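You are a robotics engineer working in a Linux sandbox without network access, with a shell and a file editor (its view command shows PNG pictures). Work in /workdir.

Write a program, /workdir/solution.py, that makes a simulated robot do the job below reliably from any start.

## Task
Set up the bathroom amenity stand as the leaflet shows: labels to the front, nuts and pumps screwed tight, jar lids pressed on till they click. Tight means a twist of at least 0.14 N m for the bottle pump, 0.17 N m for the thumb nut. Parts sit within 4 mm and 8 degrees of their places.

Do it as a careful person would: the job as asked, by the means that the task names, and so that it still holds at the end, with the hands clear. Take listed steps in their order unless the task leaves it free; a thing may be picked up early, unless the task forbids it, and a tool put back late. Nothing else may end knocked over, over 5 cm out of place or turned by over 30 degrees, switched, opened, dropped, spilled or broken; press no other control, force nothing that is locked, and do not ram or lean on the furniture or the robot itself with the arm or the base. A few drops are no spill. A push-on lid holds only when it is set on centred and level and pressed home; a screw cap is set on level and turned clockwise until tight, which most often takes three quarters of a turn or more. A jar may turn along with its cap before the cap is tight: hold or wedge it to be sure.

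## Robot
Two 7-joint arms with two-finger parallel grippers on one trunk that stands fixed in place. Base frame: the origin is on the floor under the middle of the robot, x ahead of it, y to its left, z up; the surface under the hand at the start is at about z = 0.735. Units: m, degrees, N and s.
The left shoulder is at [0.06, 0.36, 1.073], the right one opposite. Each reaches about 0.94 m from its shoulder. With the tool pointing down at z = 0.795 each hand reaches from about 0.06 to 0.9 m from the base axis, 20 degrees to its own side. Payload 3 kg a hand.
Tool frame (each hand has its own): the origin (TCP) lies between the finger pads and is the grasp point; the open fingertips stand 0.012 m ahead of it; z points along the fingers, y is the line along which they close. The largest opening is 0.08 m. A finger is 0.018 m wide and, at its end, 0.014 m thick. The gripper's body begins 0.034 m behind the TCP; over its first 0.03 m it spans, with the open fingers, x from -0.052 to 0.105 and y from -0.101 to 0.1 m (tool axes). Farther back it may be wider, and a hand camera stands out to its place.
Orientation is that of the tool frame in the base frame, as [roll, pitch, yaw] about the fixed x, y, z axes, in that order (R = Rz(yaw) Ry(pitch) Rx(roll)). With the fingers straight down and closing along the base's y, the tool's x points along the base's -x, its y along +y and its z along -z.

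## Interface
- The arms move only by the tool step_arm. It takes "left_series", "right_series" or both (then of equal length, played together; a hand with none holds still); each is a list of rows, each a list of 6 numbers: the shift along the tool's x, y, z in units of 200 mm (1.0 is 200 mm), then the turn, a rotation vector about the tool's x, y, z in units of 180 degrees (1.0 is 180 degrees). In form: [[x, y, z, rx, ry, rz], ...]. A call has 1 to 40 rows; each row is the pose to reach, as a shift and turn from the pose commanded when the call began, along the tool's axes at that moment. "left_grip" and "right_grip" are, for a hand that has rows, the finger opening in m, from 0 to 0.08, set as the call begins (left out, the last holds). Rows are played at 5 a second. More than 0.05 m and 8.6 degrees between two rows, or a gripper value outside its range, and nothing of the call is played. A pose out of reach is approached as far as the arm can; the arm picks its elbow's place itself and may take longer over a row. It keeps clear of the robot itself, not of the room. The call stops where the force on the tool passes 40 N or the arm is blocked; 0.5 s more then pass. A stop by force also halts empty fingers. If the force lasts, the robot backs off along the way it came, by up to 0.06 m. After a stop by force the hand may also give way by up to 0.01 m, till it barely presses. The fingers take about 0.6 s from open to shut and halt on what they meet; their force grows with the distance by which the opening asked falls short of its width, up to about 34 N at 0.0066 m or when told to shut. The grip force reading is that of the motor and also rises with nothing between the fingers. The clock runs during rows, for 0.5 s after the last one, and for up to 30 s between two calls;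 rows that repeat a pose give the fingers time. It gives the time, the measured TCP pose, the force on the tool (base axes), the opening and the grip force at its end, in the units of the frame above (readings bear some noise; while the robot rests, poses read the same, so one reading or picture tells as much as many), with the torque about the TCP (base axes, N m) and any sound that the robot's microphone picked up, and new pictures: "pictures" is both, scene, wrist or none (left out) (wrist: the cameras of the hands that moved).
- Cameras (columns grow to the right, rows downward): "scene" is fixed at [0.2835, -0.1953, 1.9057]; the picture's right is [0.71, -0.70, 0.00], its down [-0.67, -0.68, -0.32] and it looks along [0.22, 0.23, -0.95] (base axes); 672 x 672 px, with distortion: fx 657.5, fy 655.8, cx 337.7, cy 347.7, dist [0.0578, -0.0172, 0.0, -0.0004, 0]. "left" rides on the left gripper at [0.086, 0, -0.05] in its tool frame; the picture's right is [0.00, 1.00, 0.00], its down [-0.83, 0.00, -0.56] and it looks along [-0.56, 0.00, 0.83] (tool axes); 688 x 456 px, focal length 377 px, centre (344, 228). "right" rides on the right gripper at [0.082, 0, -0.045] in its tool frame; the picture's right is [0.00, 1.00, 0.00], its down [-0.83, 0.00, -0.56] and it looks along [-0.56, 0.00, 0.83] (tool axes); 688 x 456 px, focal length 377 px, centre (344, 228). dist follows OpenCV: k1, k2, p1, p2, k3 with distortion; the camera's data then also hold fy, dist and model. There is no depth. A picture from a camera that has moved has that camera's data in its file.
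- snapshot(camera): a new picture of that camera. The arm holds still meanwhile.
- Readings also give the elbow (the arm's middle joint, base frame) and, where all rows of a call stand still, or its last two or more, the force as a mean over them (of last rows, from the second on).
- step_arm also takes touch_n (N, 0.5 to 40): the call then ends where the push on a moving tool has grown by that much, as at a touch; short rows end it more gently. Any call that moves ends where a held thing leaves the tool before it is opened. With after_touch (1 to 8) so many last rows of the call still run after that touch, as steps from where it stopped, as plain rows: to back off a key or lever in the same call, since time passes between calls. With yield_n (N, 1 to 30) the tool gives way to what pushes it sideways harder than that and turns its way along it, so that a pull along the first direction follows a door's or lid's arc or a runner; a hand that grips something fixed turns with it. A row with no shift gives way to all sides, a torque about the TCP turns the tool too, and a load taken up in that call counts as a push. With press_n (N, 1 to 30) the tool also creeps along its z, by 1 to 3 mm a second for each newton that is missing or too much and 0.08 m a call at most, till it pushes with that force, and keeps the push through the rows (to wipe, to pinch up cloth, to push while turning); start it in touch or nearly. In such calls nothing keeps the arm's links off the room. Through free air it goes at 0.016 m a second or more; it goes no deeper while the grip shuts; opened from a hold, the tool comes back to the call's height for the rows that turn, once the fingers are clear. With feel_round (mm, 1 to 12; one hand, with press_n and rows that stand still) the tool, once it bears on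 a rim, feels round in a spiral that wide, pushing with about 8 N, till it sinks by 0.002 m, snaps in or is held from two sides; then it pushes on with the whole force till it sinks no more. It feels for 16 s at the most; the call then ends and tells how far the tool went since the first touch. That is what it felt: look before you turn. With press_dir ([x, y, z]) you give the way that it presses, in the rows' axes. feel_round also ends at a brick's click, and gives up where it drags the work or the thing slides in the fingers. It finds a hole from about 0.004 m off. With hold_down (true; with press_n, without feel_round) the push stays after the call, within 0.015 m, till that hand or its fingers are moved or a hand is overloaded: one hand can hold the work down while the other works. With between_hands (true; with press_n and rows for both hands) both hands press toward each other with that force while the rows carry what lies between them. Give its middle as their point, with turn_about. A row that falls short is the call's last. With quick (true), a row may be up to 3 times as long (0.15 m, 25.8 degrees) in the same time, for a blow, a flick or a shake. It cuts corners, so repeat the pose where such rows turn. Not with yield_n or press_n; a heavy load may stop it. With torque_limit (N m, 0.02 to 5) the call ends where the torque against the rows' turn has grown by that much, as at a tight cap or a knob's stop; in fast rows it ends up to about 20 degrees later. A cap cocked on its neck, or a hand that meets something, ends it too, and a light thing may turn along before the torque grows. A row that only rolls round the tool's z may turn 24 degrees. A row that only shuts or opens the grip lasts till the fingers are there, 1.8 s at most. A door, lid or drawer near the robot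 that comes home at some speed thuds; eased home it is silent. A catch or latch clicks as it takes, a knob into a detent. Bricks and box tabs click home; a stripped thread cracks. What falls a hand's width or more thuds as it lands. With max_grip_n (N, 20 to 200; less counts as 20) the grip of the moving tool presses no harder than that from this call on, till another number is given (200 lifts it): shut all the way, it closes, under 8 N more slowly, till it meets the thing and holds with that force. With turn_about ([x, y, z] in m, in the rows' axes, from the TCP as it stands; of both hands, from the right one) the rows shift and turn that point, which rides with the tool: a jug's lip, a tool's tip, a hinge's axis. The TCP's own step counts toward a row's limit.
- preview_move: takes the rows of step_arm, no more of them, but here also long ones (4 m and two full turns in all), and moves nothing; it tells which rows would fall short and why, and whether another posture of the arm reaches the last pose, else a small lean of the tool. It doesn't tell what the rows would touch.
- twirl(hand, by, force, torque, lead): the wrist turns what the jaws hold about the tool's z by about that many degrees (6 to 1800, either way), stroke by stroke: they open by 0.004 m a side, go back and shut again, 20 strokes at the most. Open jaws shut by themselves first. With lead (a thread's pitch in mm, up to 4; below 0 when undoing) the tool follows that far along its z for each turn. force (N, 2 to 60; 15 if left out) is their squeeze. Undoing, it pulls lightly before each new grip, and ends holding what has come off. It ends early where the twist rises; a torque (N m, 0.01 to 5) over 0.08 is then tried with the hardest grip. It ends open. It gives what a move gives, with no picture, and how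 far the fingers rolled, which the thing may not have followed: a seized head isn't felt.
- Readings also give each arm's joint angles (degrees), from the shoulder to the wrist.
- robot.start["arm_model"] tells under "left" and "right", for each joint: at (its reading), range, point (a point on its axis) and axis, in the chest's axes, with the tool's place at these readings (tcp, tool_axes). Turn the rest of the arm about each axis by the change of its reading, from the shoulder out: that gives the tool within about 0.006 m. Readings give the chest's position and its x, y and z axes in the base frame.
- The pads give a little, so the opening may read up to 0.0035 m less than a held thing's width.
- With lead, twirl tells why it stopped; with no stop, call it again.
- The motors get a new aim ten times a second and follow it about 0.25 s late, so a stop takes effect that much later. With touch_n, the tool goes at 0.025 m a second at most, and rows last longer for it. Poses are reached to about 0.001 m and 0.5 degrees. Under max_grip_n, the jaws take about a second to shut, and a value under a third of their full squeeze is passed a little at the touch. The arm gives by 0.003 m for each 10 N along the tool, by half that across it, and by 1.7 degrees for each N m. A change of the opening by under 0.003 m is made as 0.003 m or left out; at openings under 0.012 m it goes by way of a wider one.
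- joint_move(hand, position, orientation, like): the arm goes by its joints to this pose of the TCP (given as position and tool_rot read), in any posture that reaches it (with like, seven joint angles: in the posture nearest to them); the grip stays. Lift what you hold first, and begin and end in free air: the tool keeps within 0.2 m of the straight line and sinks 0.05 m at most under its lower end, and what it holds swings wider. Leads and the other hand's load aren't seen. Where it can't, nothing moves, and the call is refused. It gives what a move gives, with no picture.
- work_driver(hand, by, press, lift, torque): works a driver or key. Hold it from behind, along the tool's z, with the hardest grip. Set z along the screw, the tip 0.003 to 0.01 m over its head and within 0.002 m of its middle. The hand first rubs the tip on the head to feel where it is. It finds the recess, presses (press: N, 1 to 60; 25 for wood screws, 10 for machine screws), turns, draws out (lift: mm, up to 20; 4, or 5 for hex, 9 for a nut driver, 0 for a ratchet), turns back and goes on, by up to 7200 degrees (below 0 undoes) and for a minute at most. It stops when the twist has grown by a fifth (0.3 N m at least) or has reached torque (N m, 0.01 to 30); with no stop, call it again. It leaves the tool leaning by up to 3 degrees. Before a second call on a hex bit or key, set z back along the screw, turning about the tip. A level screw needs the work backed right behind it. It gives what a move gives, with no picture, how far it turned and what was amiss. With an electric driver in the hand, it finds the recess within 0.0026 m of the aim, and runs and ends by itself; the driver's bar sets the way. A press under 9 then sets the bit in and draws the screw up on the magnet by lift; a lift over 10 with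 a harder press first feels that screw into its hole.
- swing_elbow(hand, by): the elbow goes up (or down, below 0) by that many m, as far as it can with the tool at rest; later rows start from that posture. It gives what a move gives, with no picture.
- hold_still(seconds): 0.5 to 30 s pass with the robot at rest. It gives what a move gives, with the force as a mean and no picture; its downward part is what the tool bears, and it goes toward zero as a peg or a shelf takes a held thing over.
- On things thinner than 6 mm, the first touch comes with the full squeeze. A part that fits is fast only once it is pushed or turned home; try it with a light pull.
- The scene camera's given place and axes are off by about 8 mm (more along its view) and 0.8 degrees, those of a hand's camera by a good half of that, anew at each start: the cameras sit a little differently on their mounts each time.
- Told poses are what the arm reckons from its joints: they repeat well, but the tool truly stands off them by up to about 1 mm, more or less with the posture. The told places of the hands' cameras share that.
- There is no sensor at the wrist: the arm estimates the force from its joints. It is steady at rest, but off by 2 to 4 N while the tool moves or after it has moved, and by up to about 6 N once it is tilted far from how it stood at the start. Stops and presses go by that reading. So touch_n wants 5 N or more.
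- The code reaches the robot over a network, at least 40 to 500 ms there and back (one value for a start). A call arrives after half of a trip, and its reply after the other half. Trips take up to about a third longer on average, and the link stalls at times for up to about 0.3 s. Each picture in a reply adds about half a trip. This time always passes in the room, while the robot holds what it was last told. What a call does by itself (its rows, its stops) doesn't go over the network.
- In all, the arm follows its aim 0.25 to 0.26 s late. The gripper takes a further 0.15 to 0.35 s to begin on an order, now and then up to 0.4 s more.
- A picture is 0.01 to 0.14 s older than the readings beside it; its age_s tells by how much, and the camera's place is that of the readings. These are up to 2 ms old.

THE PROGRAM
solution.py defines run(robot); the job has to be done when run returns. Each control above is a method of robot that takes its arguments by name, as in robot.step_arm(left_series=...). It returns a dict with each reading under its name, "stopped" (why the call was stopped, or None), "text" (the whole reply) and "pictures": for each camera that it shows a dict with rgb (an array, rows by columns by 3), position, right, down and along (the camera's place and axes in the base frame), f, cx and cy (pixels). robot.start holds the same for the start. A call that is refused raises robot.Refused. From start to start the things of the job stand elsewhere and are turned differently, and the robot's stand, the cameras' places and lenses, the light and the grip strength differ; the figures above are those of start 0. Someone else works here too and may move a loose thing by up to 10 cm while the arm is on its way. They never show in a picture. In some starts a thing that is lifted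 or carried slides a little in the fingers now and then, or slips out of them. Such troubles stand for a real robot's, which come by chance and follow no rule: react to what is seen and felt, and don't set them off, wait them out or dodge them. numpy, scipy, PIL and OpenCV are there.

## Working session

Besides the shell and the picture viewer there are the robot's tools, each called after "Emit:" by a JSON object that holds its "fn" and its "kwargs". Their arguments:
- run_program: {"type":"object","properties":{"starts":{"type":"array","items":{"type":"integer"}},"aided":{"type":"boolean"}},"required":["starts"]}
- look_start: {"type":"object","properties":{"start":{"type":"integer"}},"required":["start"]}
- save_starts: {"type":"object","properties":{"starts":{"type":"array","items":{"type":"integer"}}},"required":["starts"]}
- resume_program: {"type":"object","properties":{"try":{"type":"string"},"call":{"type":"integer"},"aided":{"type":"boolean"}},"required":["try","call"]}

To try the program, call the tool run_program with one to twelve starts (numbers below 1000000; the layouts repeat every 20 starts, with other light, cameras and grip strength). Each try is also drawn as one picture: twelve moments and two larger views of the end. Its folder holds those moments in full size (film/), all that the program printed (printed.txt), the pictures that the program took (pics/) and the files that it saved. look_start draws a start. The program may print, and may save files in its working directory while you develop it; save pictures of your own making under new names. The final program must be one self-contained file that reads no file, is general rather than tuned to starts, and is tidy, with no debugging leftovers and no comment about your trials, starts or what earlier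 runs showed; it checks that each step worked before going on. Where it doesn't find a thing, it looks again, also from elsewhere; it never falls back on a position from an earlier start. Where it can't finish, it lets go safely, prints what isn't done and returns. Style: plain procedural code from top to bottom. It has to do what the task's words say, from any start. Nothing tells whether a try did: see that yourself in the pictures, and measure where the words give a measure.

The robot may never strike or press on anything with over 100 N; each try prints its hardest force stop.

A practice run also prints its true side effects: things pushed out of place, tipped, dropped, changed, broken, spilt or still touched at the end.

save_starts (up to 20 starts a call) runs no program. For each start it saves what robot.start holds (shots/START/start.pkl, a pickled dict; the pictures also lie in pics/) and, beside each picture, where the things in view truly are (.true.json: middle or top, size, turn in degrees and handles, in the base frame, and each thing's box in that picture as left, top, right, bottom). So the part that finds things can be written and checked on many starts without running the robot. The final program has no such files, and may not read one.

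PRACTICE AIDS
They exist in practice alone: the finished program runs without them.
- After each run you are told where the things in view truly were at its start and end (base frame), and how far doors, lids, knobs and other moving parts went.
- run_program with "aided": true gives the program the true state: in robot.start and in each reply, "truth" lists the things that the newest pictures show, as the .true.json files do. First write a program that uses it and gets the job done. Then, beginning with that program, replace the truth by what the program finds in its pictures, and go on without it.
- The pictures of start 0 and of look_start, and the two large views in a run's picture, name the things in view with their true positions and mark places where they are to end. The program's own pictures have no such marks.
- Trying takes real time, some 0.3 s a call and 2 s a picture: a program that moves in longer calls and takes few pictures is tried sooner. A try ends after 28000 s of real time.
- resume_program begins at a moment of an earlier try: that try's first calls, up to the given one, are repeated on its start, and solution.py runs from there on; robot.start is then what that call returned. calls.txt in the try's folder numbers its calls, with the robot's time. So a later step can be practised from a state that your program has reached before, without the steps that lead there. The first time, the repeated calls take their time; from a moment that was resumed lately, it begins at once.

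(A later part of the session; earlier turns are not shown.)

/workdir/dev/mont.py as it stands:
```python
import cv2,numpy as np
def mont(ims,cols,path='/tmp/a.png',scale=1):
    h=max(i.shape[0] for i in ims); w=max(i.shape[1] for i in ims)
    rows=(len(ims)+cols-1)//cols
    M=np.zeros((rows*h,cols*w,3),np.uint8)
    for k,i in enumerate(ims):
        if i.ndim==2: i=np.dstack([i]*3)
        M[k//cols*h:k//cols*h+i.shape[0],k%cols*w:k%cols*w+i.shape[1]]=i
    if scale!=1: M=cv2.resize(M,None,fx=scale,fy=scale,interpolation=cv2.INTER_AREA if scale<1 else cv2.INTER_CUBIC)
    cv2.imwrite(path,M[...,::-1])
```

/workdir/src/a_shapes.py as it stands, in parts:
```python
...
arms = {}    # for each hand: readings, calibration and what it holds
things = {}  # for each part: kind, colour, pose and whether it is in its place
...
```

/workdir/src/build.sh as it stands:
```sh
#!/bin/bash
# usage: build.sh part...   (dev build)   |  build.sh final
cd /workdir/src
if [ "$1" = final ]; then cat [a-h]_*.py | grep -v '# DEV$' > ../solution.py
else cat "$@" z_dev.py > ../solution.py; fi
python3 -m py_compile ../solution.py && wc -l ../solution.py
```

Emit:
{"fn": "run_program", "kwargs": {"starts": [100,102,105,106,107,108,110,111,113,115,117,119]}}

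```text
start 100: the program ran to its end; ended at 125 s after 33 calls; force stops 0; side effects: none; picture: runs/008_start100/film.png
truly, at the start (base frame, m): tooth mug middle [0.724, -0.26, 0.783], turned 33.0 degrees; tooth mug middle [0.731, -0.362, 0.783], turned -169.0 degrees; cotton bud jar middle [0.622, -0.275, 0.77], turned -90.0 degrees; cotton pad jar middle [0.622, -0.353, 0.77], turned -90.0 degrees; soap dish middle [0.429, 0.22, 0.752], turned 155.0 degrees; small sign middle [0.62, -0.425, 0.781], turned 0.0 degrees; shampoo bottle middle [0.771, 0.441, 0.79], turned 147.0 degrees; shower gel bottle middle [0.592, 0.34, 0.795], turned -126.0 degrees; body lotion bottle middle [0.578, 0.245, 0.795], turned -76.0 degrees; locking bar middle [0.74, -0.02, 0.76], turned -90.0 degrees; soap bar middle [0.52, -0.466, 0.753], turned -8.0 degrees; bottle pump middle [0.725, 0.365, 0.807], turned -90.0 degrees; bottle pump middle [0.725, 0.303, 0.807], turned -90.0 degrees; bottle pump middle [0.725, 0.241, 0.807], turned -90.0 degrees; thumb nut middle [0.53, 0.38, 0.752], turned -90.0 degrees; thumb nut middle [0.53, 0.325, 0.752], turned -90.0 degrees
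truly, at the end (base frame, m): tooth mug middle [0.724, -0.26, 0.783], turned 33.0 degrees; tooth mug middle [0.731, -0.362, 0.783], turned -169.0 degrees; cotton bud jar middle [0.622, -0.275, 0.77], turned -90.0 degrees; cotton pad jar middle [0.622, -0.353, 0.77], turned -90.0 degrees; soap dish middle [0.429, 0.22, 0.752], turned 155.0 degrees; small sign middle [0.62, -0.425, 0.781], turned 0.0 degrees; shampoo bottle middle [0.771, 0.441, 0.79], turned 147.0 degrees; shower gel bottle middle [0.592, 0.34, 0.795], turned -126.0 degrees; body lotion bottle middle [0.578, 0.245, 0.795], turned -76.0 degrees; locking bar middle [0.74, -0.02, 0.76], turned -90.0 degrees; soap bar middle [0.52, -0.466, 0.753], turned -8.0 degrees; bottle pump middle [0.725, 0.365, 0.807], turned -90.0 degrees; bottle pump middle [0.725, 0.303, 0.807], turned -90.0 degrees; bottle pump middle [0.725, 0.241, 0.807], turned -90.0 degrees; thumb nut middle [0.53, 0.38, 0.752], turned -90.0 degrees; thumb nut middle [0.53, 0.325, 0.752], turned -90.0 degrees

start 102: the program ran to its end; ended at 123 s after 33 calls; force stops 0; side effects: none; picture: runs/008_start102/film.png
truly, at the start (base frame, m): tooth mug middle [0.818, -0.282, 0.783], turned -90.0 degrees; tooth mug middle [0.871, -0.362, 0.783], turned 84.0 degrees; cotton bud jar middle [0.722, -0.275, 0.77], turned -90.0 degrees; cotton pad jar middle [0.722, -0.353, 0.77], turned -90.0 degrees; soap dish middle [0.556, -0.042, 0.754], turned 88.0 degrees; small sign middle [0.72, -0.425, 0.781], turned 0.0 degrees; shampoo bottle middle [0.705, 0.381, 0.795], turned -180.0 degrees; shower gel bottle middle [0.74, 0.245, 0.795], turned -18.0 degrees; body lotion bottle middle [0.854, 0.461, 0.757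], turned 91.0 degrees; locking bar middle [0.84, -0.02, 0.76], turned -90.0 degrees; soap bar middle [0.591, -0.446, 0.757], turned 13.0 degrees; bottle pump middle [0.825, 0.365, 0.807], turned -90.0 degrees; bottle pump middle [0.825, 0.303, 0.807], turned -90.0 degrees; bottle pump middle [0.825, 0.241, 0.807], turned -90.0 degrees; thumb nut middle [0.63, 0.38, 0.752], turned -90.0 degrees; thumb nut middle [0.63, 0.325, 0.752], turned -90.0 degrees
truly, at the end (base frame, m): tooth mug middle [0.818, -0.282, 0.783], turned -90.0 degrees; tooth mug middle [0.871, -0.362, 0.783], turned 84.0 degrees; cotton bud jar middle [0.722, -0.275, 0.77], turned -90.0 degrees; cotton pad jar middle [0.722, -0.353, 0.77], turned -90.0 degrees; soap dish middle [0.556, -0.042, 0.754], turned 88.0 degrees; small sign middle [0.72, -0.425, 0.781], turned 0.0 degrees; shampoo bottle middle [0.705, 0.381, 0.795], turned -180.0 degrees; shower gel bottle middle [0.74, 0.245, 0.795], turned -18.0 degrees; body lotion bottle middle [0.853, 0.461, 0.757], turned 91.0 degrees; locking bar middle [0.84, -0.02, 0.76], turned -90.0 degrees; soap bar middle [0.591, -0.446, 0.757], turned 13.0 degrees; bottle pump middle [0.825, 0.365, 0.807], turned -90.0 degrees; bottle pump middle [0.825, 0.303, 0.807], turned -90.0 degrees; bottle pump middle [0.825, 0.241, 0.807], turned -90.0 degrees; thumb nut middle [0.63, 0.38, 0.752], turned -90.0 degrees; thumb nut middle [0.63, 0.325, 0.752], turned -90.0 degrees

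start 105: the program ran to its end; ended at 134 s after 35 calls; force stops 0; side effects: none; picture: runs/008_start105/film.png
truly, at the start (base frame, m): tooth mug middle [0.736, -0.356, 0.783], turned -104.0 degrees; tooth mug middle [0.843, -0.438, 0.762], turned -73.0 degrees; cotton bud jar middle [0.622, -0.325, 0.77], turned -90.0 degrees; cotton pad jar middle [0.622, -0.403, 0.77], turned -90.0 degrees; soap dish middle [0.53, 0.195, 0.756], turned -90.0 degrees; small sign middle [0.62, -0.475, 0.781], turned 0.0 degrees; shampoo bottle middle [0.61, 0.44, 0.757], turned 0.0 degrees; shower gel bottle middle [0.613, 0.305, 0.795], turned 99.0 degrees; body lotion bottle middle [0.616, 0.238, 0.795], turned 9.0 degrees; locking bar middle [0.74, -0.07, 0.76], turned -90.0 degrees; soap bar middle [0.47, -0.491, 0.757], turned -118.0 degrees; bottle pump middle [0.725, 0.315, 0.807], turned -90.0 degrees; bottle pump middle [0.725, 0.253, 0.807], turned -90.0 degrees; bottle pump middle [0.725, 0.191, 0.807], turned -90.0 degrees; thumb nut middle [0.544, 0.327, 0.752], turned 8.0 degrees; thumb nut middle [0.53, 0.275, 0.752], turned -90.0 degrees
truly, at the end (base frame, m): tooth mug middle [0.736, -0.356, 0.783], turned -104.0 degrees; tooth mug middle [0.843, -0.438, 0.762], turned -73.0 degrees; cotton bud jar middle [0.622, -0.325, 0.77], turned -90.0 degrees; cotton pad jar middle [0.622, -0.403, 0.77], turned -90.0 degrees; soap dish middle [0.53, 0.195, 0.756], turned -90.0 degrees; small sign middle [0.62, -0.475, 0.781], turned 0.0 degrees; shampoo bottle middle [0.61, 0.44, 0.757], turned 0.0 degrees; shower gel bottle middle [0.613, 0.305, 0.795], turned 99.0 degrees; body lotion bottle middle [0.616, 0.238, 0.795], turned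 9.0 degrees; locking bar middle [0.74, -0.07, 0.76], turned -90.0 degrees; soap bar middle [0.47, -0.491, 0.757], turned -118.0 degrees; bottle pump middle [0.725, 0.315, 0.807], turned -90.0 degrees; bottle pump middle [0.725, 0.253, 0.807], turned -90.0 degrees; bottle pump middle [0.725, 0.191, 0.807], turned -90.0 degrees; thumb nut middle [0.544, 0.327, 0.752], turned 8.0 degrees; thumb nut middle [0.53, 0.275, 0.752], turned -90.0 degrees

start 106: the program ran to its end; ended at 133 s after 33 calls; force stops 0; side effects: none; picture: runs/008_start106/film.png
truly, at the start (base frame, m): tooth mug middle [0.77, -0.569, 0.779], turned 176.0 degrees; tooth mug middle [0.747, -0.39, 0.783], turned 47.0 degrees; cotton bud jar middle [0.672, -0.375, 0.77], turned -90.0 degrees; cotton pad jar middle [0.672, -0.453, 0.77], turned -90.0 degrees; soap dish middle [0.58, 0.123, 0.756], turned 99.0 degrees; small sign middle [0.67, -0.525, 0.781], turned 0.0 degrees; shampoo bottle middle [0.71, 0.235, 0.795], turned 66.0 degrees; shower gel bottle middle [0.706, 0.361, 0.757], turned 0.0 degrees; body lotion bottle middle [0.648, 0.145, 0.795], turned 0.0 degrees; locking bar middle [0.79, -0.12, 0.76], turned -90.0 degrees; soap bar middle [0.593, -0.528, 0.757], turned -43.0 degrees; bottle pump middle [0.775, 0.265, 0.807], turned -90.0 degrees; bottle pump middle [0.775, 0.203, 0.807], turned -90.0 degrees; bottle pump middle [0.775, 0.141, 0.807], turned -90.0 degrees; thumb nut middle [0.58, 0.28, 0.752], turned -90.0 degrees; thumb nut middle [0.58, 0.225, 0.752], turned -90.0 degrees
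truly, at the end (base frame, m): tooth mug middle [0.77, -0.569, 0.779], turned 176.0 degrees; tooth mug middle [0.747, -0.39, 0.783], turned 47.0 degrees; cotton bud jar middle [0.672, -0.375, 0.77], turned -90.0 degrees; cotton pad jar middle [0.672, -0.453, 0.77], turned -90.0 degrees; soap dish middle [0.58, 0.123, 0.756], turned 99.0 degrees; small sign middle [0.67, -0.525, 0.781], turned 0.0 degrees; shampoo bottle middle [0.71, 0.235, 0.795], turned 66.0 degrees; shower gel bottle middle [0.706, 0.361, 0.757], turned 0.0 degrees; body lotion bottle middle [0.648, 0.145, 0.795], turned 0.0 degrees; locking bar middle [0.79, -0.12, 0.76], turned -90.0 degrees; soap bar middle [0.593, -0.528, 0.757], turned -43.0 degrees; bottle pump middle [0.775, 0.265, 0.807], turned -90.0 degrees; bottle pump middle [0.775, 0.203, 0.807], turned -90.0 degrees; bottle pump middle [0.775, 0.141, 0.807], turned -90.0 degrees; thumb nut middle [0.58, 0.28, 0.752], turned -90.0 degrees; thumb nut middle [0.58, 0.225, 0.752], turned -90.0 degrees

start 107: the program ran to its end; ended at 131 s after 33 calls; force stops 0; side effects: none; picture: runs/008_start107/film.png
truly, at the start (base frame, m): tooth mug middle [0.76, -0.377, 0.778], turned -13.0 degrees; tooth mug middle [0.807, -0.267, 0.783], turned -136.0 degrees; cotton bud jar middle [0.672, -0.175, 0.77], turned -90.0 degrees; cotton pad jar middle [0.672, -0.253, 0.77], turned -90.0 degrees; soap dish middle [0.503, 0.148, 0.753], turned -94.0 degrees; small sign middle [0.67, -0.325, 0.781], turned 0.0 degrees; shampoo bottle middle [0.672, 0.573, 0.757], turned 93.0 degrees; shower gel bottle middle [0.672, 0.424, 0.795], turned 96.0 degrees; body lotion bottle middle [0.616, 0.348, 0.795], turned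 -63.0 degrees; locking bar middle [0.79, 0.08, 0.76], turned -90.0 degrees; soap bar middle [0.543, -0.355, 0.756], turned -118.0 degrees; bottle pump middle [0.775, 0.465, 0.807], turned -90.0 degrees; bottle pump middle [0.775, 0.403, 0.807], turned -90.0 degrees; bottle pump middle [0.775, 0.341, 0.807], turned -90.0 degrees; thumb nut middle [0.58, 0.48, 0.752], turned -90.0 degrees; thumb nut middle [0.581, 0.409, 0.752], turned 73.0 degrees
truly, at the end (base frame, m): tooth mug middle [0.76, -0.377, 0.778], turned -13.0 degrees; tooth mug middle [0.807, -0.267, 0.783], turned -136.0 degrees; cotton bud jar middle [0.672, -0.175, 0.77], turned -90.0 degrees; cotton pad jar middle [0.672, -0.253, 0.77], turned -90.0 degrees; soap dish middle [0.503, 0.148, 0.753], turned -94.0 degrees; small sign middle [0.67, -0.325, 0.781], turned 0.0 degrees; shampoo bottle middle [0.672, 0.573, 0.757], turned 93.0 degrees; shower gel bottle middle [0.672, 0.424, 0.795], turned 96.0 degrees; body lotion bottle middle [0.616, 0.348, 0.795], turned -63.0 degrees; locking bar middle [0.79, 0.08, 0.76], turned -90.0 degrees; soap bar middle [0.543, -0.355, 0.756], turned -118.0 degrees; bottle pump middle [0.775, 0.465, 0.807], turned -90.0 degrees; bottle pump middle [0.775, 0.403, 0.807], turned -90.0 degrees; bottle pump middle [0.775, 0.341, 0.807], turned -90.0 degrees; thumb nut middle [0.58, 0.48, 0.752], turned -90.0 degrees; thumb nut middle [0.581, 0.409, 0.752], turned 73.0 degrees

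start 108: the program crashed; ended at 28 s after 7 calls; force stops 1, the hardest at 40 N; side effects: bath gel pump is still touched; picture: runs/008_start108/film.png
truly, at the start (base frame, m): tooth mug middle [0.768, -0.382, 0.783], turned -90.0 degrees; tooth mug middle [0.761, -0.547, 0.783], turned 110.0 degrees; cotton bud jar middle [0.664, -0.368, 0.77], turned 106.0 degrees; cotton pad jar middle [0.68, -0.472, 0.77], turned 130.0 degrees; soap dish middle [0.48, 0.075, 0.752], turned -62.0 degrees; small sign middle [0.67, -0.525, 0.781], turned 0.0 degrees; shampoo bottle middle [0.651, 0.261, 0.795], turned -176.0 degrees; shower gel bottle middle [0.682, 0.196, 0.795], turned -90.0 degrees; body lotion bottle middle [0.768, 0.361, 0.757], turned -180.0 degrees; locking bar middle [0.79, -0.12, 0.76], turned -90.0 degrees; soap bar middle [0.496, -0.54, 0.754], turned -166.0 degrees; bottle pump middle [0.775, 0.265, 0.807], turned -90.0 degrees; bottle pump middle [0.775, 0.203, 0.807], turned -90.0 degrees; bottle pump middle [0.775, 0.141, 0.807], turned -90.0 degrees; thumb nut middle [0.58, 0.28, 0.752], turned -90.0 degrees; thumb nut middle [0.592, 0.211, 0.752], turned 59.0 degrees
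truly, at the end (base frame, m): tooth mug middle [0.768, -0.382, 0.783], turned -90.0 degrees; tooth mug middle [0.761, -0.547, 0.783], turned 110.0 degrees; cotton bud jar middle [0.664, -0.368, 0.77], turned 106.0 degrees; cotton pad jar middle [0.68, -0.472, 0.77], turned 130.0 degrees; soap dish middle [0.48, 0.075, 0.752], turned -62.0 degrees; small sign middle [0.67, -0.525, 0.781], turned 0.0 degrees; shampoo bottle middle [0.651, 0.261, 0.795], turned -176.0 degrees; shower gel bottle middle [0.682, 0.196, 0.795], turned -90.0 degrees; locking bar middle [0.79, -0.12, 0.76], turned -90.0 degrees; soap bar middle [0.496, -0.54, 0.754], turned -166.0 degrees; bottle pump middle [0.775, 0.141, 0.807], turned -90.0 degrees; thumb nut middle [0.58, 0.28, 0.752], turned -90.0 degrees; thumb nut middle [0.592, 0.211, 0.752], turned 59.0 degrees; jar lid middle [0.575, -0.365, 0.753], turned -90.0 degrees; jar lid middle [0.575, -0.44, 0.753], turned -90.0 degrees; amenity parts board middle [0.67, -0.12, 0.779], turned -90.0 degrees
Traceback (most recent call last):
  File "solution.py", line 687, in run
    views = find_stand()
  File "solution.py", line 678, in find_stand
    views.append(look(hand, np.array([0, side * y, SLAB]), distance, views, spread=70))
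                 ~~~~^^^^^^^^^^^^^^^^^^^^^^^^^^^^^^^^^^^^^^^^^^^^^^^^^^^^^^^^^^^^^^^^^
  File "solution.py", line 575, in look
    travel(hand, tools[index], 80, picture=True)
    ~~~~~~^^^^^^^^^^^^^^^^^^^^^^^^^^^^^^^^^^^^^^
  File "solution.py", line 448, in travel
    go(hand, goal, width, picture)
    ~~^^^^^^^^^^^^^^^^^^^^^^^^^^^^
  File "solution.py", line 458, in go
    raise RuntimeError(f"the {hand} hand didn't arrive: {stopped}")
RuntimeError: the left hand didn't arrive: stopped in row 18 (left hand): the force on the tool passed its limit at 40 N (the readings are from after the stop); the commanded pose is now the measured one

start 110: the program ran to its end; ended at 134 s after 33 calls; force stops 0; side effects: none; picture: runs/008_start110/film.png
truly, at the start (base frame, m): tooth mug middle [0.739, -0.257, 0.783], turned -175.0 degrees; tooth mug middle [0.841, -0.458, 0.762], turned -90.0 degrees; cotton bud jar middle [0.622, -0.275, 0.77], turned -90.0 degrees; cotton pad jar middle [0.622, -0.353, 0.77], turned -90.0 degrees; soap dish middle [0.53, 0.245, 0.756], turned -90.0 degrees; small sign middle [0.62, -0.425, 0.781], turned 0.0 degrees; shampoo bottle middle [0.632, 0.459, 0.757], turned 132.0 degrees; shower gel bottle middle [0.661, 0.3, 0.795], turned -120.0 degrees; body lotion bottle middle [0.632, 0.222, 0.795], turned -90.0 degrees; locking bar middle [0.74, -0.02, 0.76], turned -90.0 degrees; soap bar middle [0.514, -0.472, 0.753], turned 164.0 degrees; bottle pump middle [0.725, 0.365, 0.807], turned -90.0 degrees; bottle pump middle [0.725, 0.303, 0.807], turned -90.0 degrees; bottle pump middle [0.725, 0.241, 0.807], turned -90.0 degrees; thumb nut middle [0.53, 0.38, 0.752], turned -90.0 degrees; thumb nut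 middle [0.546, 0.333, 0.752], turned -157.0 degrees
truly, at the end (base frame, m): tooth mug middle [0.739, -0.257, 0.783], turned -175.0 degrees; tooth mug middle [0.841, -0.458, 0.762], turned -90.0 degrees; cotton bud jar middle [0.622, -0.275, 0.77], turned -90.0 degrees; cotton pad jar middle [0.622, -0.353, 0.77], turned -90.0 degrees; soap dish middle [0.53, 0.245, 0.756], turned -90.0 degrees; small sign middle [0.62, -0.425, 0.781], turned 0.0 degrees; shampoo bottle middle [0.632, 0.459, 0.757], turned 132.0 degrees; shower gel bottle middle [0.661, 0.3, 0.795], turned -120.0 degrees; body lotion bottle middle [0.632, 0.222, 0.795], turned -90.0 degrees; locking bar middle [0.74, -0.02, 0.76], turned -90.0 degrees; soap bar middle [0.514, -0.472, 0.753], turned 164.0 degrees; bottle pump middle [0.725, 0.365, 0.807], turned -90.0 degrees; bottle pump middle [0.725, 0.303, 0.807], turned -90.0 degrees; bottle pump middle [0.725, 0.241, 0.807], turned -90.0 degrees; thumb nut middle [0.53, 0.38, 0.752], turned -90.0 degrees; thumb nut middle [0.546, 0.333, 0.752], turned -157.0 degrees

start 111: the program ran to its end; ended at 123 s after 32 calls; force stops 0; side effects: none; picture: runs/008_start111/film.png
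truly, at the start (base frame, m): tooth mug middle [0.707, -0.437, 0.783], turned -6.0 degrees; tooth mug middle [0.687, -0.672, 0.762], turned 162.0 degrees; cotton bud jar middle [0.622, -0.425, 0.77], turned -90.0 degrees; cotton pad jar middle [0.622, -0.503, 0.77], turned -90.0 degrees; soap dish middle [0.434, 0.082, 0.752], turned -163.0 degrees; small sign middle [0.62, -0.575, 0.781], turned 0.0 degrees; shampoo bottle middle [0.622, 0.25, 0.795], turned 25.0 degrees; shower gel bottle middle [0.657, 0.147, 0.795], turned -19.0 degrees; body lotion bottle middle [0.602, 0.061, 0.795], turned 148.0 degrees; locking bar middle [0.74, -0.17, 0.76], turned -90.0 degrees; soap bar middle [0.495, -0.616, 0.754], turned -77.0 degrees; bottle pump middle [0.725, 0.215, 0.807], turned -90.0 degrees; bottle pump middle [0.725, 0.153, 0.807], turned -90.0 degrees; bottle pump middle [0.725, 0.091, 0.807], turned -90.0 degrees; thumb nut middle [0.53, 0.23, 0.752], turned -90.0 degrees; thumb nut middle [0.53, 0.175, 0.752], turned -90.0 degrees
truly, at the end (base frame, m): tooth mug middle [0.707, -0.437, 0.783], turned -6.0 degrees; tooth mug middle [0.687, -0.672, 0.762], turned 162.0 degrees; cotton bud jar middle [0.622, -0.425, 0.77], turned -90.0 degrees; cotton pad jar middle [0.622, -0.503, 0.77], turned -90.0 degrees; soap dish middle [0.434, 0.082, 0.752], turned -163.0 degrees; small sign middle [0.62, -0.575, 0.781], turned 0.0 degrees; shampoo bottle middle [0.622, 0.25, 0.795], turned 25.0 degrees; shower gel bottle middle [0.657, 0.147, 0.795], turned -19.0 degrees; body lotion bottle middle [0.602, 0.061, 0.795], turned 148.0 degrees; locking bar middle [0.74, -0.17, 0.76], turned -90.0 degrees; soap bar middle [0.495, -0.616, 0.754], turned -77.0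 degrees; bottle pump middle [0.725, 0.215, 0.807], turned -90.0 degrees; bottle pump middle [0.725, 0.153, 0.807], turned -90.0 degrees; bottle pump middle [0.725, 0.091, 0.807], turned -90.0 degrees; thumb nut middle [0.53, 0.23, 0.752], turned -90.0 degrees; thumb nut middle [0.53, 0.175, 0.752], turned -90.0 degrees

start 113: the program ran to its end; ended at 122 s after 35 calls; force stops 0; side effects: none; picture: runs/008_start113/film.png
truly, at the start (base frame, m): tooth mug middle [0.864, -0.275, 0.783], turned -80.0 degrees; tooth mug middle [0.855, -0.383, 0.783], turned 38.0 degrees; cotton bud jar middle [0.722, -0.225, 0.77], turned -90.0 degrees; cotton pad jar middle [0.722, -0.303, 0.77], turned -90.0 degrees; soap dish middle [0.561, 0.285, 0.755], turned -44.0 degrees; small sign middle [0.72, -0.375, 0.781], turned 0.0 degrees; shampoo bottle middle [0.687, 0.525, 0.757], turned -152.0 degrees; shower gel bottle middle [0.719, 0.349, 0.795], turned -173.0 degrees; body lotion bottle middle [0.732, 0.272, 0.795], turned -90.0 degrees; locking bar middle [0.84, 0.03, 0.76], turned -90.0 degrees; soap bar middle [0.637, -0.417, 0.754], turned -37.0 degrees; bottle pump middle [0.825, 0.415, 0.807], turned -90.0 degrees; bottle pump middle [0.825, 0.353, 0.807], turned -90.0 degrees; bottle pump middle [0.825, 0.291, 0.807], turned -90.0 degrees; thumb nut middle [0.63, 0.43, 0.752], turned -90.0 degrees; thumb nut middle [0.63, 0.375, 0.752], turned -90.0 degrees
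truly, at the end (base frame, m): tooth mug middle [0.864, -0.275, 0.783], turned -80.0 degrees; tooth mug middle [0.855, -0.383, 0.783], turned 38.0 degrees; cotton bud jar middle [0.722, -0.225, 0.77], turned -90.0 degrees; cotton pad jar middle [0.722, -0.303, 0.77], turned -90.0 degrees; soap dish middle [0.561, 0.285, 0.755], turned -44.0 degrees; small sign middle [0.72, -0.375, 0.781], turned 0.0 degrees; shampoo bottle middle [0.687, 0.525, 0.757], turned -152.0 degrees; shower gel bottle middle [0.719, 0.349, 0.795], turned -173.0 degrees; body lotion bottle middle [0.732, 0.272, 0.795], turned -90.0 degrees; locking bar middle [0.84, 0.03, 0.76], turned -90.0 degrees; soap bar middle [0.637, -0.417, 0.754], turned -37.0 degrees; bottle pump middle [0.825, 0.415, 0.807], turned -90.0 degrees; bottle pump middle [0.825, 0.353, 0.807], turned -90.0 degrees; bottle pump middle [0.825, 0.291, 0.807], turned -90.0 degrees; thumb nut middle [0.63, 0.43, 0.752], turned -90.0 degrees; thumb nut middle [0.63, 0.375, 0.752], turned -90.0 degrees

start 115: the program ran to its end; ended at 147 s after 33 calls; force stops 0; side effects: none; picture: runs/008_start115/film.png
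truly, at the start (base frame, m): tooth mug middle [0.862, -0.345, 0.783], turned 69.0 degrees; tooth mug middle [0.802, -0.512, 0.783], turned -123.0 degrees; cotton bud jar middle [0.722, -0.375, 0.77], turned -90.0 degrees; cotton pad jar middle [0.722, -0.453, 0.77], turned -90.0 degrees; soap dish middle [0.546, 0.051, 0.753], turned 82.0 degrees; small sign middle [0.72, -0.525, 0.781], turned 0.0 degrees; shampoo bottle middle [0.697, 0.306, 0.795], turned 23.0 degrees; shower gel bottle middle [0.732, 0.196, 0.795], turned -90.0 degrees; body lotion bottle middle [0.679, 0.133, 0.795], turned 113.0 degrees; locking bar middle [0.84, -0.12, 0.76], turned -90.0 degrees; soap bar middle [0.475, -0.566, 0.748], turned -35.0 degrees; bottle pump middle [0.825, 0.265, 0.807], turned -90.0 degrees; bottle pump middle [0.825, 0.203, 0.807], turned -90.0 degrees; bottle pump middle [0.825, 0.141, 0.807], turned -90.0 degrees; thumb nut middle [0.63, 0.28, 0.752], turned -90.0 degrees; thumb nut middle [0.63, 0.225, 0.752], turned -90.0 degrees
truly, at the end (base frame, m): tooth mug middle [0.862, -0.345, 0.783], turned 69.0 degrees; tooth mug middle [0.802, -0.512, 0.783], turned -123.0 degrees; cotton bud jar middle [0.722, -0.375, 0.77], turned -90.0 degrees; cotton pad jar middle [0.722, -0.453, 0.77], turned -90.0 degrees; soap dish middle [0.546, 0.051, 0.753], turned 83.0 degrees; small sign middle [0.72, -0.525, 0.781], turned 0.0 degrees; shampoo bottle middle [0.697, 0.306, 0.795], turned 23.0 degrees; shower gel bottle middle [0.732, 0.196, 0.795], turned -90.0 degrees; body lotion bottle middle [0.679, 0.133, 0.795], turned 113.0 degrees; locking bar middle [0.84, -0.12, 0.76], turned -90.0 degrees; soap bar middle [0.475, -0.566, 0.748], turned -35.0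 degrees; bottle pump middle [0.825, 0.265, 0.807], turned -90.0 degrees; bottle pump middle [0.825, 0.203, 0.807], turned -90.0 degrees; bottle pump middle [0.825, 0.141, 0.807], turned -90.0 degrees; thumb nut middle [0.63, 0.28, 0.752], turned -90.0 degrees; thumb nut middle [0.63, 0.225, 0.752], turned -90.0 degrees

start 117: the program ran to its end; ended at 125 s after 32 calls; force stops 0; side effects: none; picture: runs/008_start117/film.png
truly, at the start (base frame, m): tooth mug middle [0.762, -0.416, 0.783], turned 59.0 degrees; tooth mug middle [0.708, -0.595, 0.783], turned -92.0 degrees; cotton bud jar middle [0.622, -0.425, 0.77], turned -90.0 degrees; cotton pad jar middle [0.622, -0.503, 0.77], turned -90.0 degrees; soap dish middle [0.449, 0.07, 0.753], turned -91.0 degrees; small sign middle [0.62, -0.575, 0.781], turned 0.0 degrees; shampoo bottle middle [0.618, 0.325, 0.757], turned -165.0 degrees; shower gel bottle middle [0.657, 0.196, 0.795], turned 21.0 degrees; body lotion bottle middle [0.632, 0.072, 0.795], turned -90.0 degrees; locking bar middle [0.74, -0.17, 0.76], turned -90.0 degrees; soap bar middle [0.473, -0.591, 0.757], turned -113.0 degrees; bottle pump middle [0.725, 0.215, 0.807], turned -90.0 degrees; bottle pump middle [0.725, 0.153, 0.807], turned -90.0 degrees; bottle pump middle [0.725, 0.091, 0.807], turned -90.0 degrees; thumb nut middle [0.53, 0.23, 0.752], turned -90.0 degrees; thumb nut middle [0.53, 0.175, 0.752], turned -90.0 degrees
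truly, at the end (base frame, m): tooth mug middle [0.762, -0.416, 0.783], turned 59.0 degrees; tooth mug middle [0.708, -0.595, 0.783], turned -92.0 degrees; cotton bud jar middle [0.622, -0.425, 0.77], turned -90.0 degrees; cotton pad jar middle [0.622, -0.503, 0.77], turned -90.0 degrees; soap dish middle [0.449, 0.07, 0.753], turned -91.0 degrees; small sign middle [0.62, -0.575, 0.781], turned 0.0 degrees; shampoo bottle middle [0.618, 0.325, 0.757], turned -165.0 degrees; shower gel bottle middle [0.657, 0.196, 0.795], turned 21.0 degrees; body lotion bottle middle [0.632, 0.072, 0.795], turned -90.0 degrees; locking bar middle [0.74, -0.17, 0.76], turned -90.0 degrees; soap bar middle [0.473, -0.591, 0.757], turned -113.0 degrees; bottle pump middle [0.725, 0.215, 0.807], turned -90.0 degrees; bottle pump middle [0.725, 0.153, 0.807], turned -90.0 degrees; bottle pump middle [0.725, 0.091, 0.807], turned -90.0 degrees; thumb nut middle [0.53, 0.23, 0.752], turned -90.0 degrees; thumb nut middle [0.53, 0.175, 0.752], turned -90.0 degrees

start 119: the program ran to its end; ended at 130 s after 34 calls; force stops 0; side effects: none; picture: runs/008_start119/film.png
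truly, at the start (base frame, m): tooth mug middle [0.812, -0.241, 0.783], turned 1.0 degrees; tooth mug middle [0.803, -0.349, 0.783], turned -54.0 degrees; cotton bud jar middle [0.672, -0.275, 0.77], turned -90.0 degrees; cotton pad jar middle [0.672, -0.353, 0.77], turned -90.0 degrees; soap dish middle [0.498, 0.233, 0.753], turned 65.0 degrees; small sign middle [0.67, -0.425, 0.781], turned 0.0 degrees; shampoo bottle middle [0.655, 0.437, 0.791], turned 140.0 degrees; shower gel bottle middle [0.641, 0.329, 0.795], turned 161.0 degrees; body lotion bottle middle [0.618, 0.226, 0.795], turned 6.0 degrees; locking bar middle [0.79, -0.02, 0.76], turned -90.0 degrees; soap bar middle [0.578, -0.429, 0.757], turned 27.0 degrees; bottle pump middle [0.775, 0.365, 0.807], turned -90.0 degrees; bottle pump middle [0.775, 0.303, 0.807], turned -90.0 degrees; bottle pump middle [0.775, 0.241, 0.807], turned -90.0 degrees; thumb nut middle [0.58, 0.38, 0.752], turned -90.0 degrees; thumb nut middle [0.58, 0.325, 0.752], turned -90.0 degrees
truly, at the end (base frame, m): tooth mug middle [0.812, -0.241, 0.783], turned 1.0 degrees; tooth mug middle [0.803, -0.349, 0.783], turned -54.0 degrees; cotton bud jar middle [0.672, -0.275, 0.77], turned -90.0 degrees; cotton pad jar middle [0.672, -0.353, 0.77], turned -90.0 degrees; soap dish middle [0.498, 0.233, 0.753], turned 65.0 degrees; small sign middle [0.67, -0.425, 0.781], turned 0.0 degrees; shampoo bottle middle [0.655, 0.437, 0.791], turned 140.0 degrees; shower gel bottle middle [0.641, 0.329, 0.795], turned 161.0 degrees; body lotion bottle middle [0.618, 0.226, 0.795], turned 6.0 degrees; locking bar middle [0.79, -0.02, 0.76], turned -90.0 degrees; soap bar middle [0.578, -0.429, 0.757], turned 27.0 degrees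; bottle pump middle [0.775, 0.365, 0.807], turned -90.0 degrees; bottle pump middle [0.775, 0.303, 0.807], turned -90.0 degrees; bottle pump middle [0.775, 0.241, 0.807], turned -90.0 degrees; thumb nut middle [0.58, 0.38, 0.752], turned -90.0 degrees; thumb nut middle [0.58, 0.325, 0.752], turned -90.0 degrees
```

```bash
cd /workdir
grep -h -E "calibrated|contrast|real" runs/008_*/log.txt | cut -c1-170; cat > dev/off.py <<'E'
import sys,pickle,cv2,json,glob,numpy as np,importlib.util,os
os.chdir('/tmp')
sys.path[:0]=['/workdir/dev']
from mont import mont
def code(*parts):
    src=''.join(open(f).read() for p in parts for f in sorted(glob.glob(f'/workdir/src/{p}*.py')))+open('/workdir/src/z_dev.py').read()
    open('/tmp/sol.py','w').write(src); spec=importlib.util.spec_from_file_location('sol','/tmp/sol.py'); m=importlib.util.module_from_spec(spec); spec.loader.exec_module(m); return m
def load(S,run):
    d=pickle.load(open(f'/workdir/runs/{run}/views.pkl','rb')); S.arms.clear(); S.arms.update(d['arms']); S.things.clear(); S.things.update(d['things'])
    for v in d['views']:
        v['raw']=cv2.imdecode(v['png'],1); v['rgb']=cv2.GaussianBlur(v['raw'].astype(np.float32),(0,0),0.7)
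    return d['views']
E
cd dev && python3 - <<'E'
from off import *
S=code('a','b','c')
I=[]
for s in (100,102,105,106,107,110,111,113,115,117,119):
    V=load(S,f'008_start{s}')
    I+=[V[14]['raw'],V[19]['raw']]
mont(I[:20],4,scale=.62)
E
```

```text
stand contrast 0.547 [584. -22. 735.   0.   0.   2.]
calibrated left [587.54 -20.05 737.98  -0.17  -0.16   0.19] [ 2.38 -2.89 -0.05 -0.07  0.19  0.59] 0.17 1649
calibrated right [587.21 -20.02 734.97  -0.06  -0.11  -0.1 ] [-3.27  4.37 -3.14 -0.04 -0.27  0.48] 0.16 1339
real 111.134 cpu 3.593
stand contrast 0.584 [676. -18. 735.   0.   0.   0.]
calibrated left [685.46 -20.13 735.84  -0.04   0.02   0.07] [-3.64  1.95  1.64  0.29  0.17 -0.31] 0.162 1636
calibrated right [685.03 -19.76 736.31   0.01  -0.03  -0.18] [ 0.32  0.44 -2.22  0.05 -0.77 -0.23] 0.132 1390
real 109.891 cpu 3.707
stand contrast 0.55 [576. -66. 735.   0.   0.   0.]
calibrated left [586.67 -69.84 736.67   0.03  -0.02  -0.04] [-0.31  1.45 -7.   -0.1   0.03 -0.03] 0.174 1697
calibrated right [586.22 -70.32 735.34   0.04  -0.07   0.06] [ 0.97  2.48  0.3  -0.65 -0.03  0.05] 0.136 1352
real 112.219 cpu 3.743
stand contrast 0.575 [ 632. -114.  735.    0.    0.   -2.]
calibrated left [ 635.19 -119.93  737.1     0.02    0.07    0.12] [ 0.98 -1.89  3.74  0.11 -0.25 -0.64] 0.16 1556
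calibrated right [ 634.48 -119.75  734.16    0.04    0.05   -0.05] [-3.41 -0.66 -8.2   0.42  0.18 -0.38] 0.116 1418
real 104.025 cpu 3.545
stand contrast 0.574 [628.  82. 735.   0.   0.   0.]
calibrated left [635.17  80.74 735.61   0.05   0.09  -0.  ] [-1.39  2.98  0.41  0.03 -0.24 -0.05] 0.219 1628
calibrated right [634.9   81.16 735.86   0.07   0.01   0.2 ] [-3.34 -1.93 -3.49 -0.21  0.54 -0.19] 0.142 1459
real 118.258 cpu 3.683
stand contrast 0.6 [ 624. -110.  735.    0.    0.    0.]
stand contrast 0.564 [572. -18. 735.   0.   0.   0.]
calibrated left [585.7  -18.99 737.06   0.03   0.06   0.05] [ 0.74  1.84  0.88 -0.42 -0.01  0.1 ] 0.181 1707
calibrated right [585.96 -18.42 737.69   0.09   0.04  -0.23] [ 2.2  -1.71  5.12 -0.28  0.21 -0.2 ] 0.167 1438
real 106.463 cpu 3.685
stand contrast 0.579 [ 584. -170.  735.    0.    0.    0.]
calibrated left [ 587.74 -169.83  737.06   -0.06   -0.14    0.1 ] [-1.36 -2.28  2.25 -0.06  0.56 -0.24] 0.186 1477
calibrated right [ 586.56 -170.35  736.58   -0.03   -0.21   -0.21] [ 2.58 -1.4   3.52  0.13 -0.03 -0.1 ] 0.155 1376
real 98.497 cpu 3.69
stand contrast 0.589 [680.  26. 735.   0.   0.   0.]
calibrated left [685.8   29.47 736.26   0.04   0.01   0.08] [ 1.34 -0.67 -1.03  0.17  0.21 -0.05] 0.218 1647
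calibrated right [686.22  27.64 736.27  -0.13  -0.05  -0.05] [ 4.59 -1.98 -3.6   0.18 -0.22  0.2 ] 0.159 1357
real 111.692 cpu 3.73
stand contrast 0.591 [ 688. -110.  735.    0.    0.    0.]
calibrated left [ 686.27 -119.58  736.09    0.07   -0.04   -0.05] [ -0.69  -2.37 -19.39   0.19  -0.23  -0.16] 0.193 1595
calibrated right [ 686.19 -120.25  736.74    0.06    0.02   -0.2 ] [ 1.33 -0.85  8.82  0.1   0.29 -0.19] 0.196 1419
real 116.576 cpu 3.779
stand contrast 0.583 [ 588. -170.  735.    0.    0.    2.]
calibrated left [ 584.71 -170.99  736.78   -0.03    0.06    0.05] [ 1.39 -1.47 -9.23  0.2   0.45  0.18] 0.166 1548
calibrated right [ 584.42 -169.98  735.81   -0.01    0.01    0.25] [-1.73  0.09 -1.5  -0.25  0.3  -0.24] 0.132 1365
real 100.851 cpu 3.919
stand contrast 0.568 [624. -14. 735.   0.   0.   0.]
calibrated left [635.45 -20.15 735.68  -0.01   0.1    0.02] [-2.3  -0.03  1.62 -0.1  -0.39  0.01] 0.233 1681
calibrated right [636.07 -19.91 737.37   0.04   0.12  -0.26] [ 7.77  3.33 -6.    0.17 -0.09  0.43] 0.171 1371
real 103.131 cpu 3.638
```

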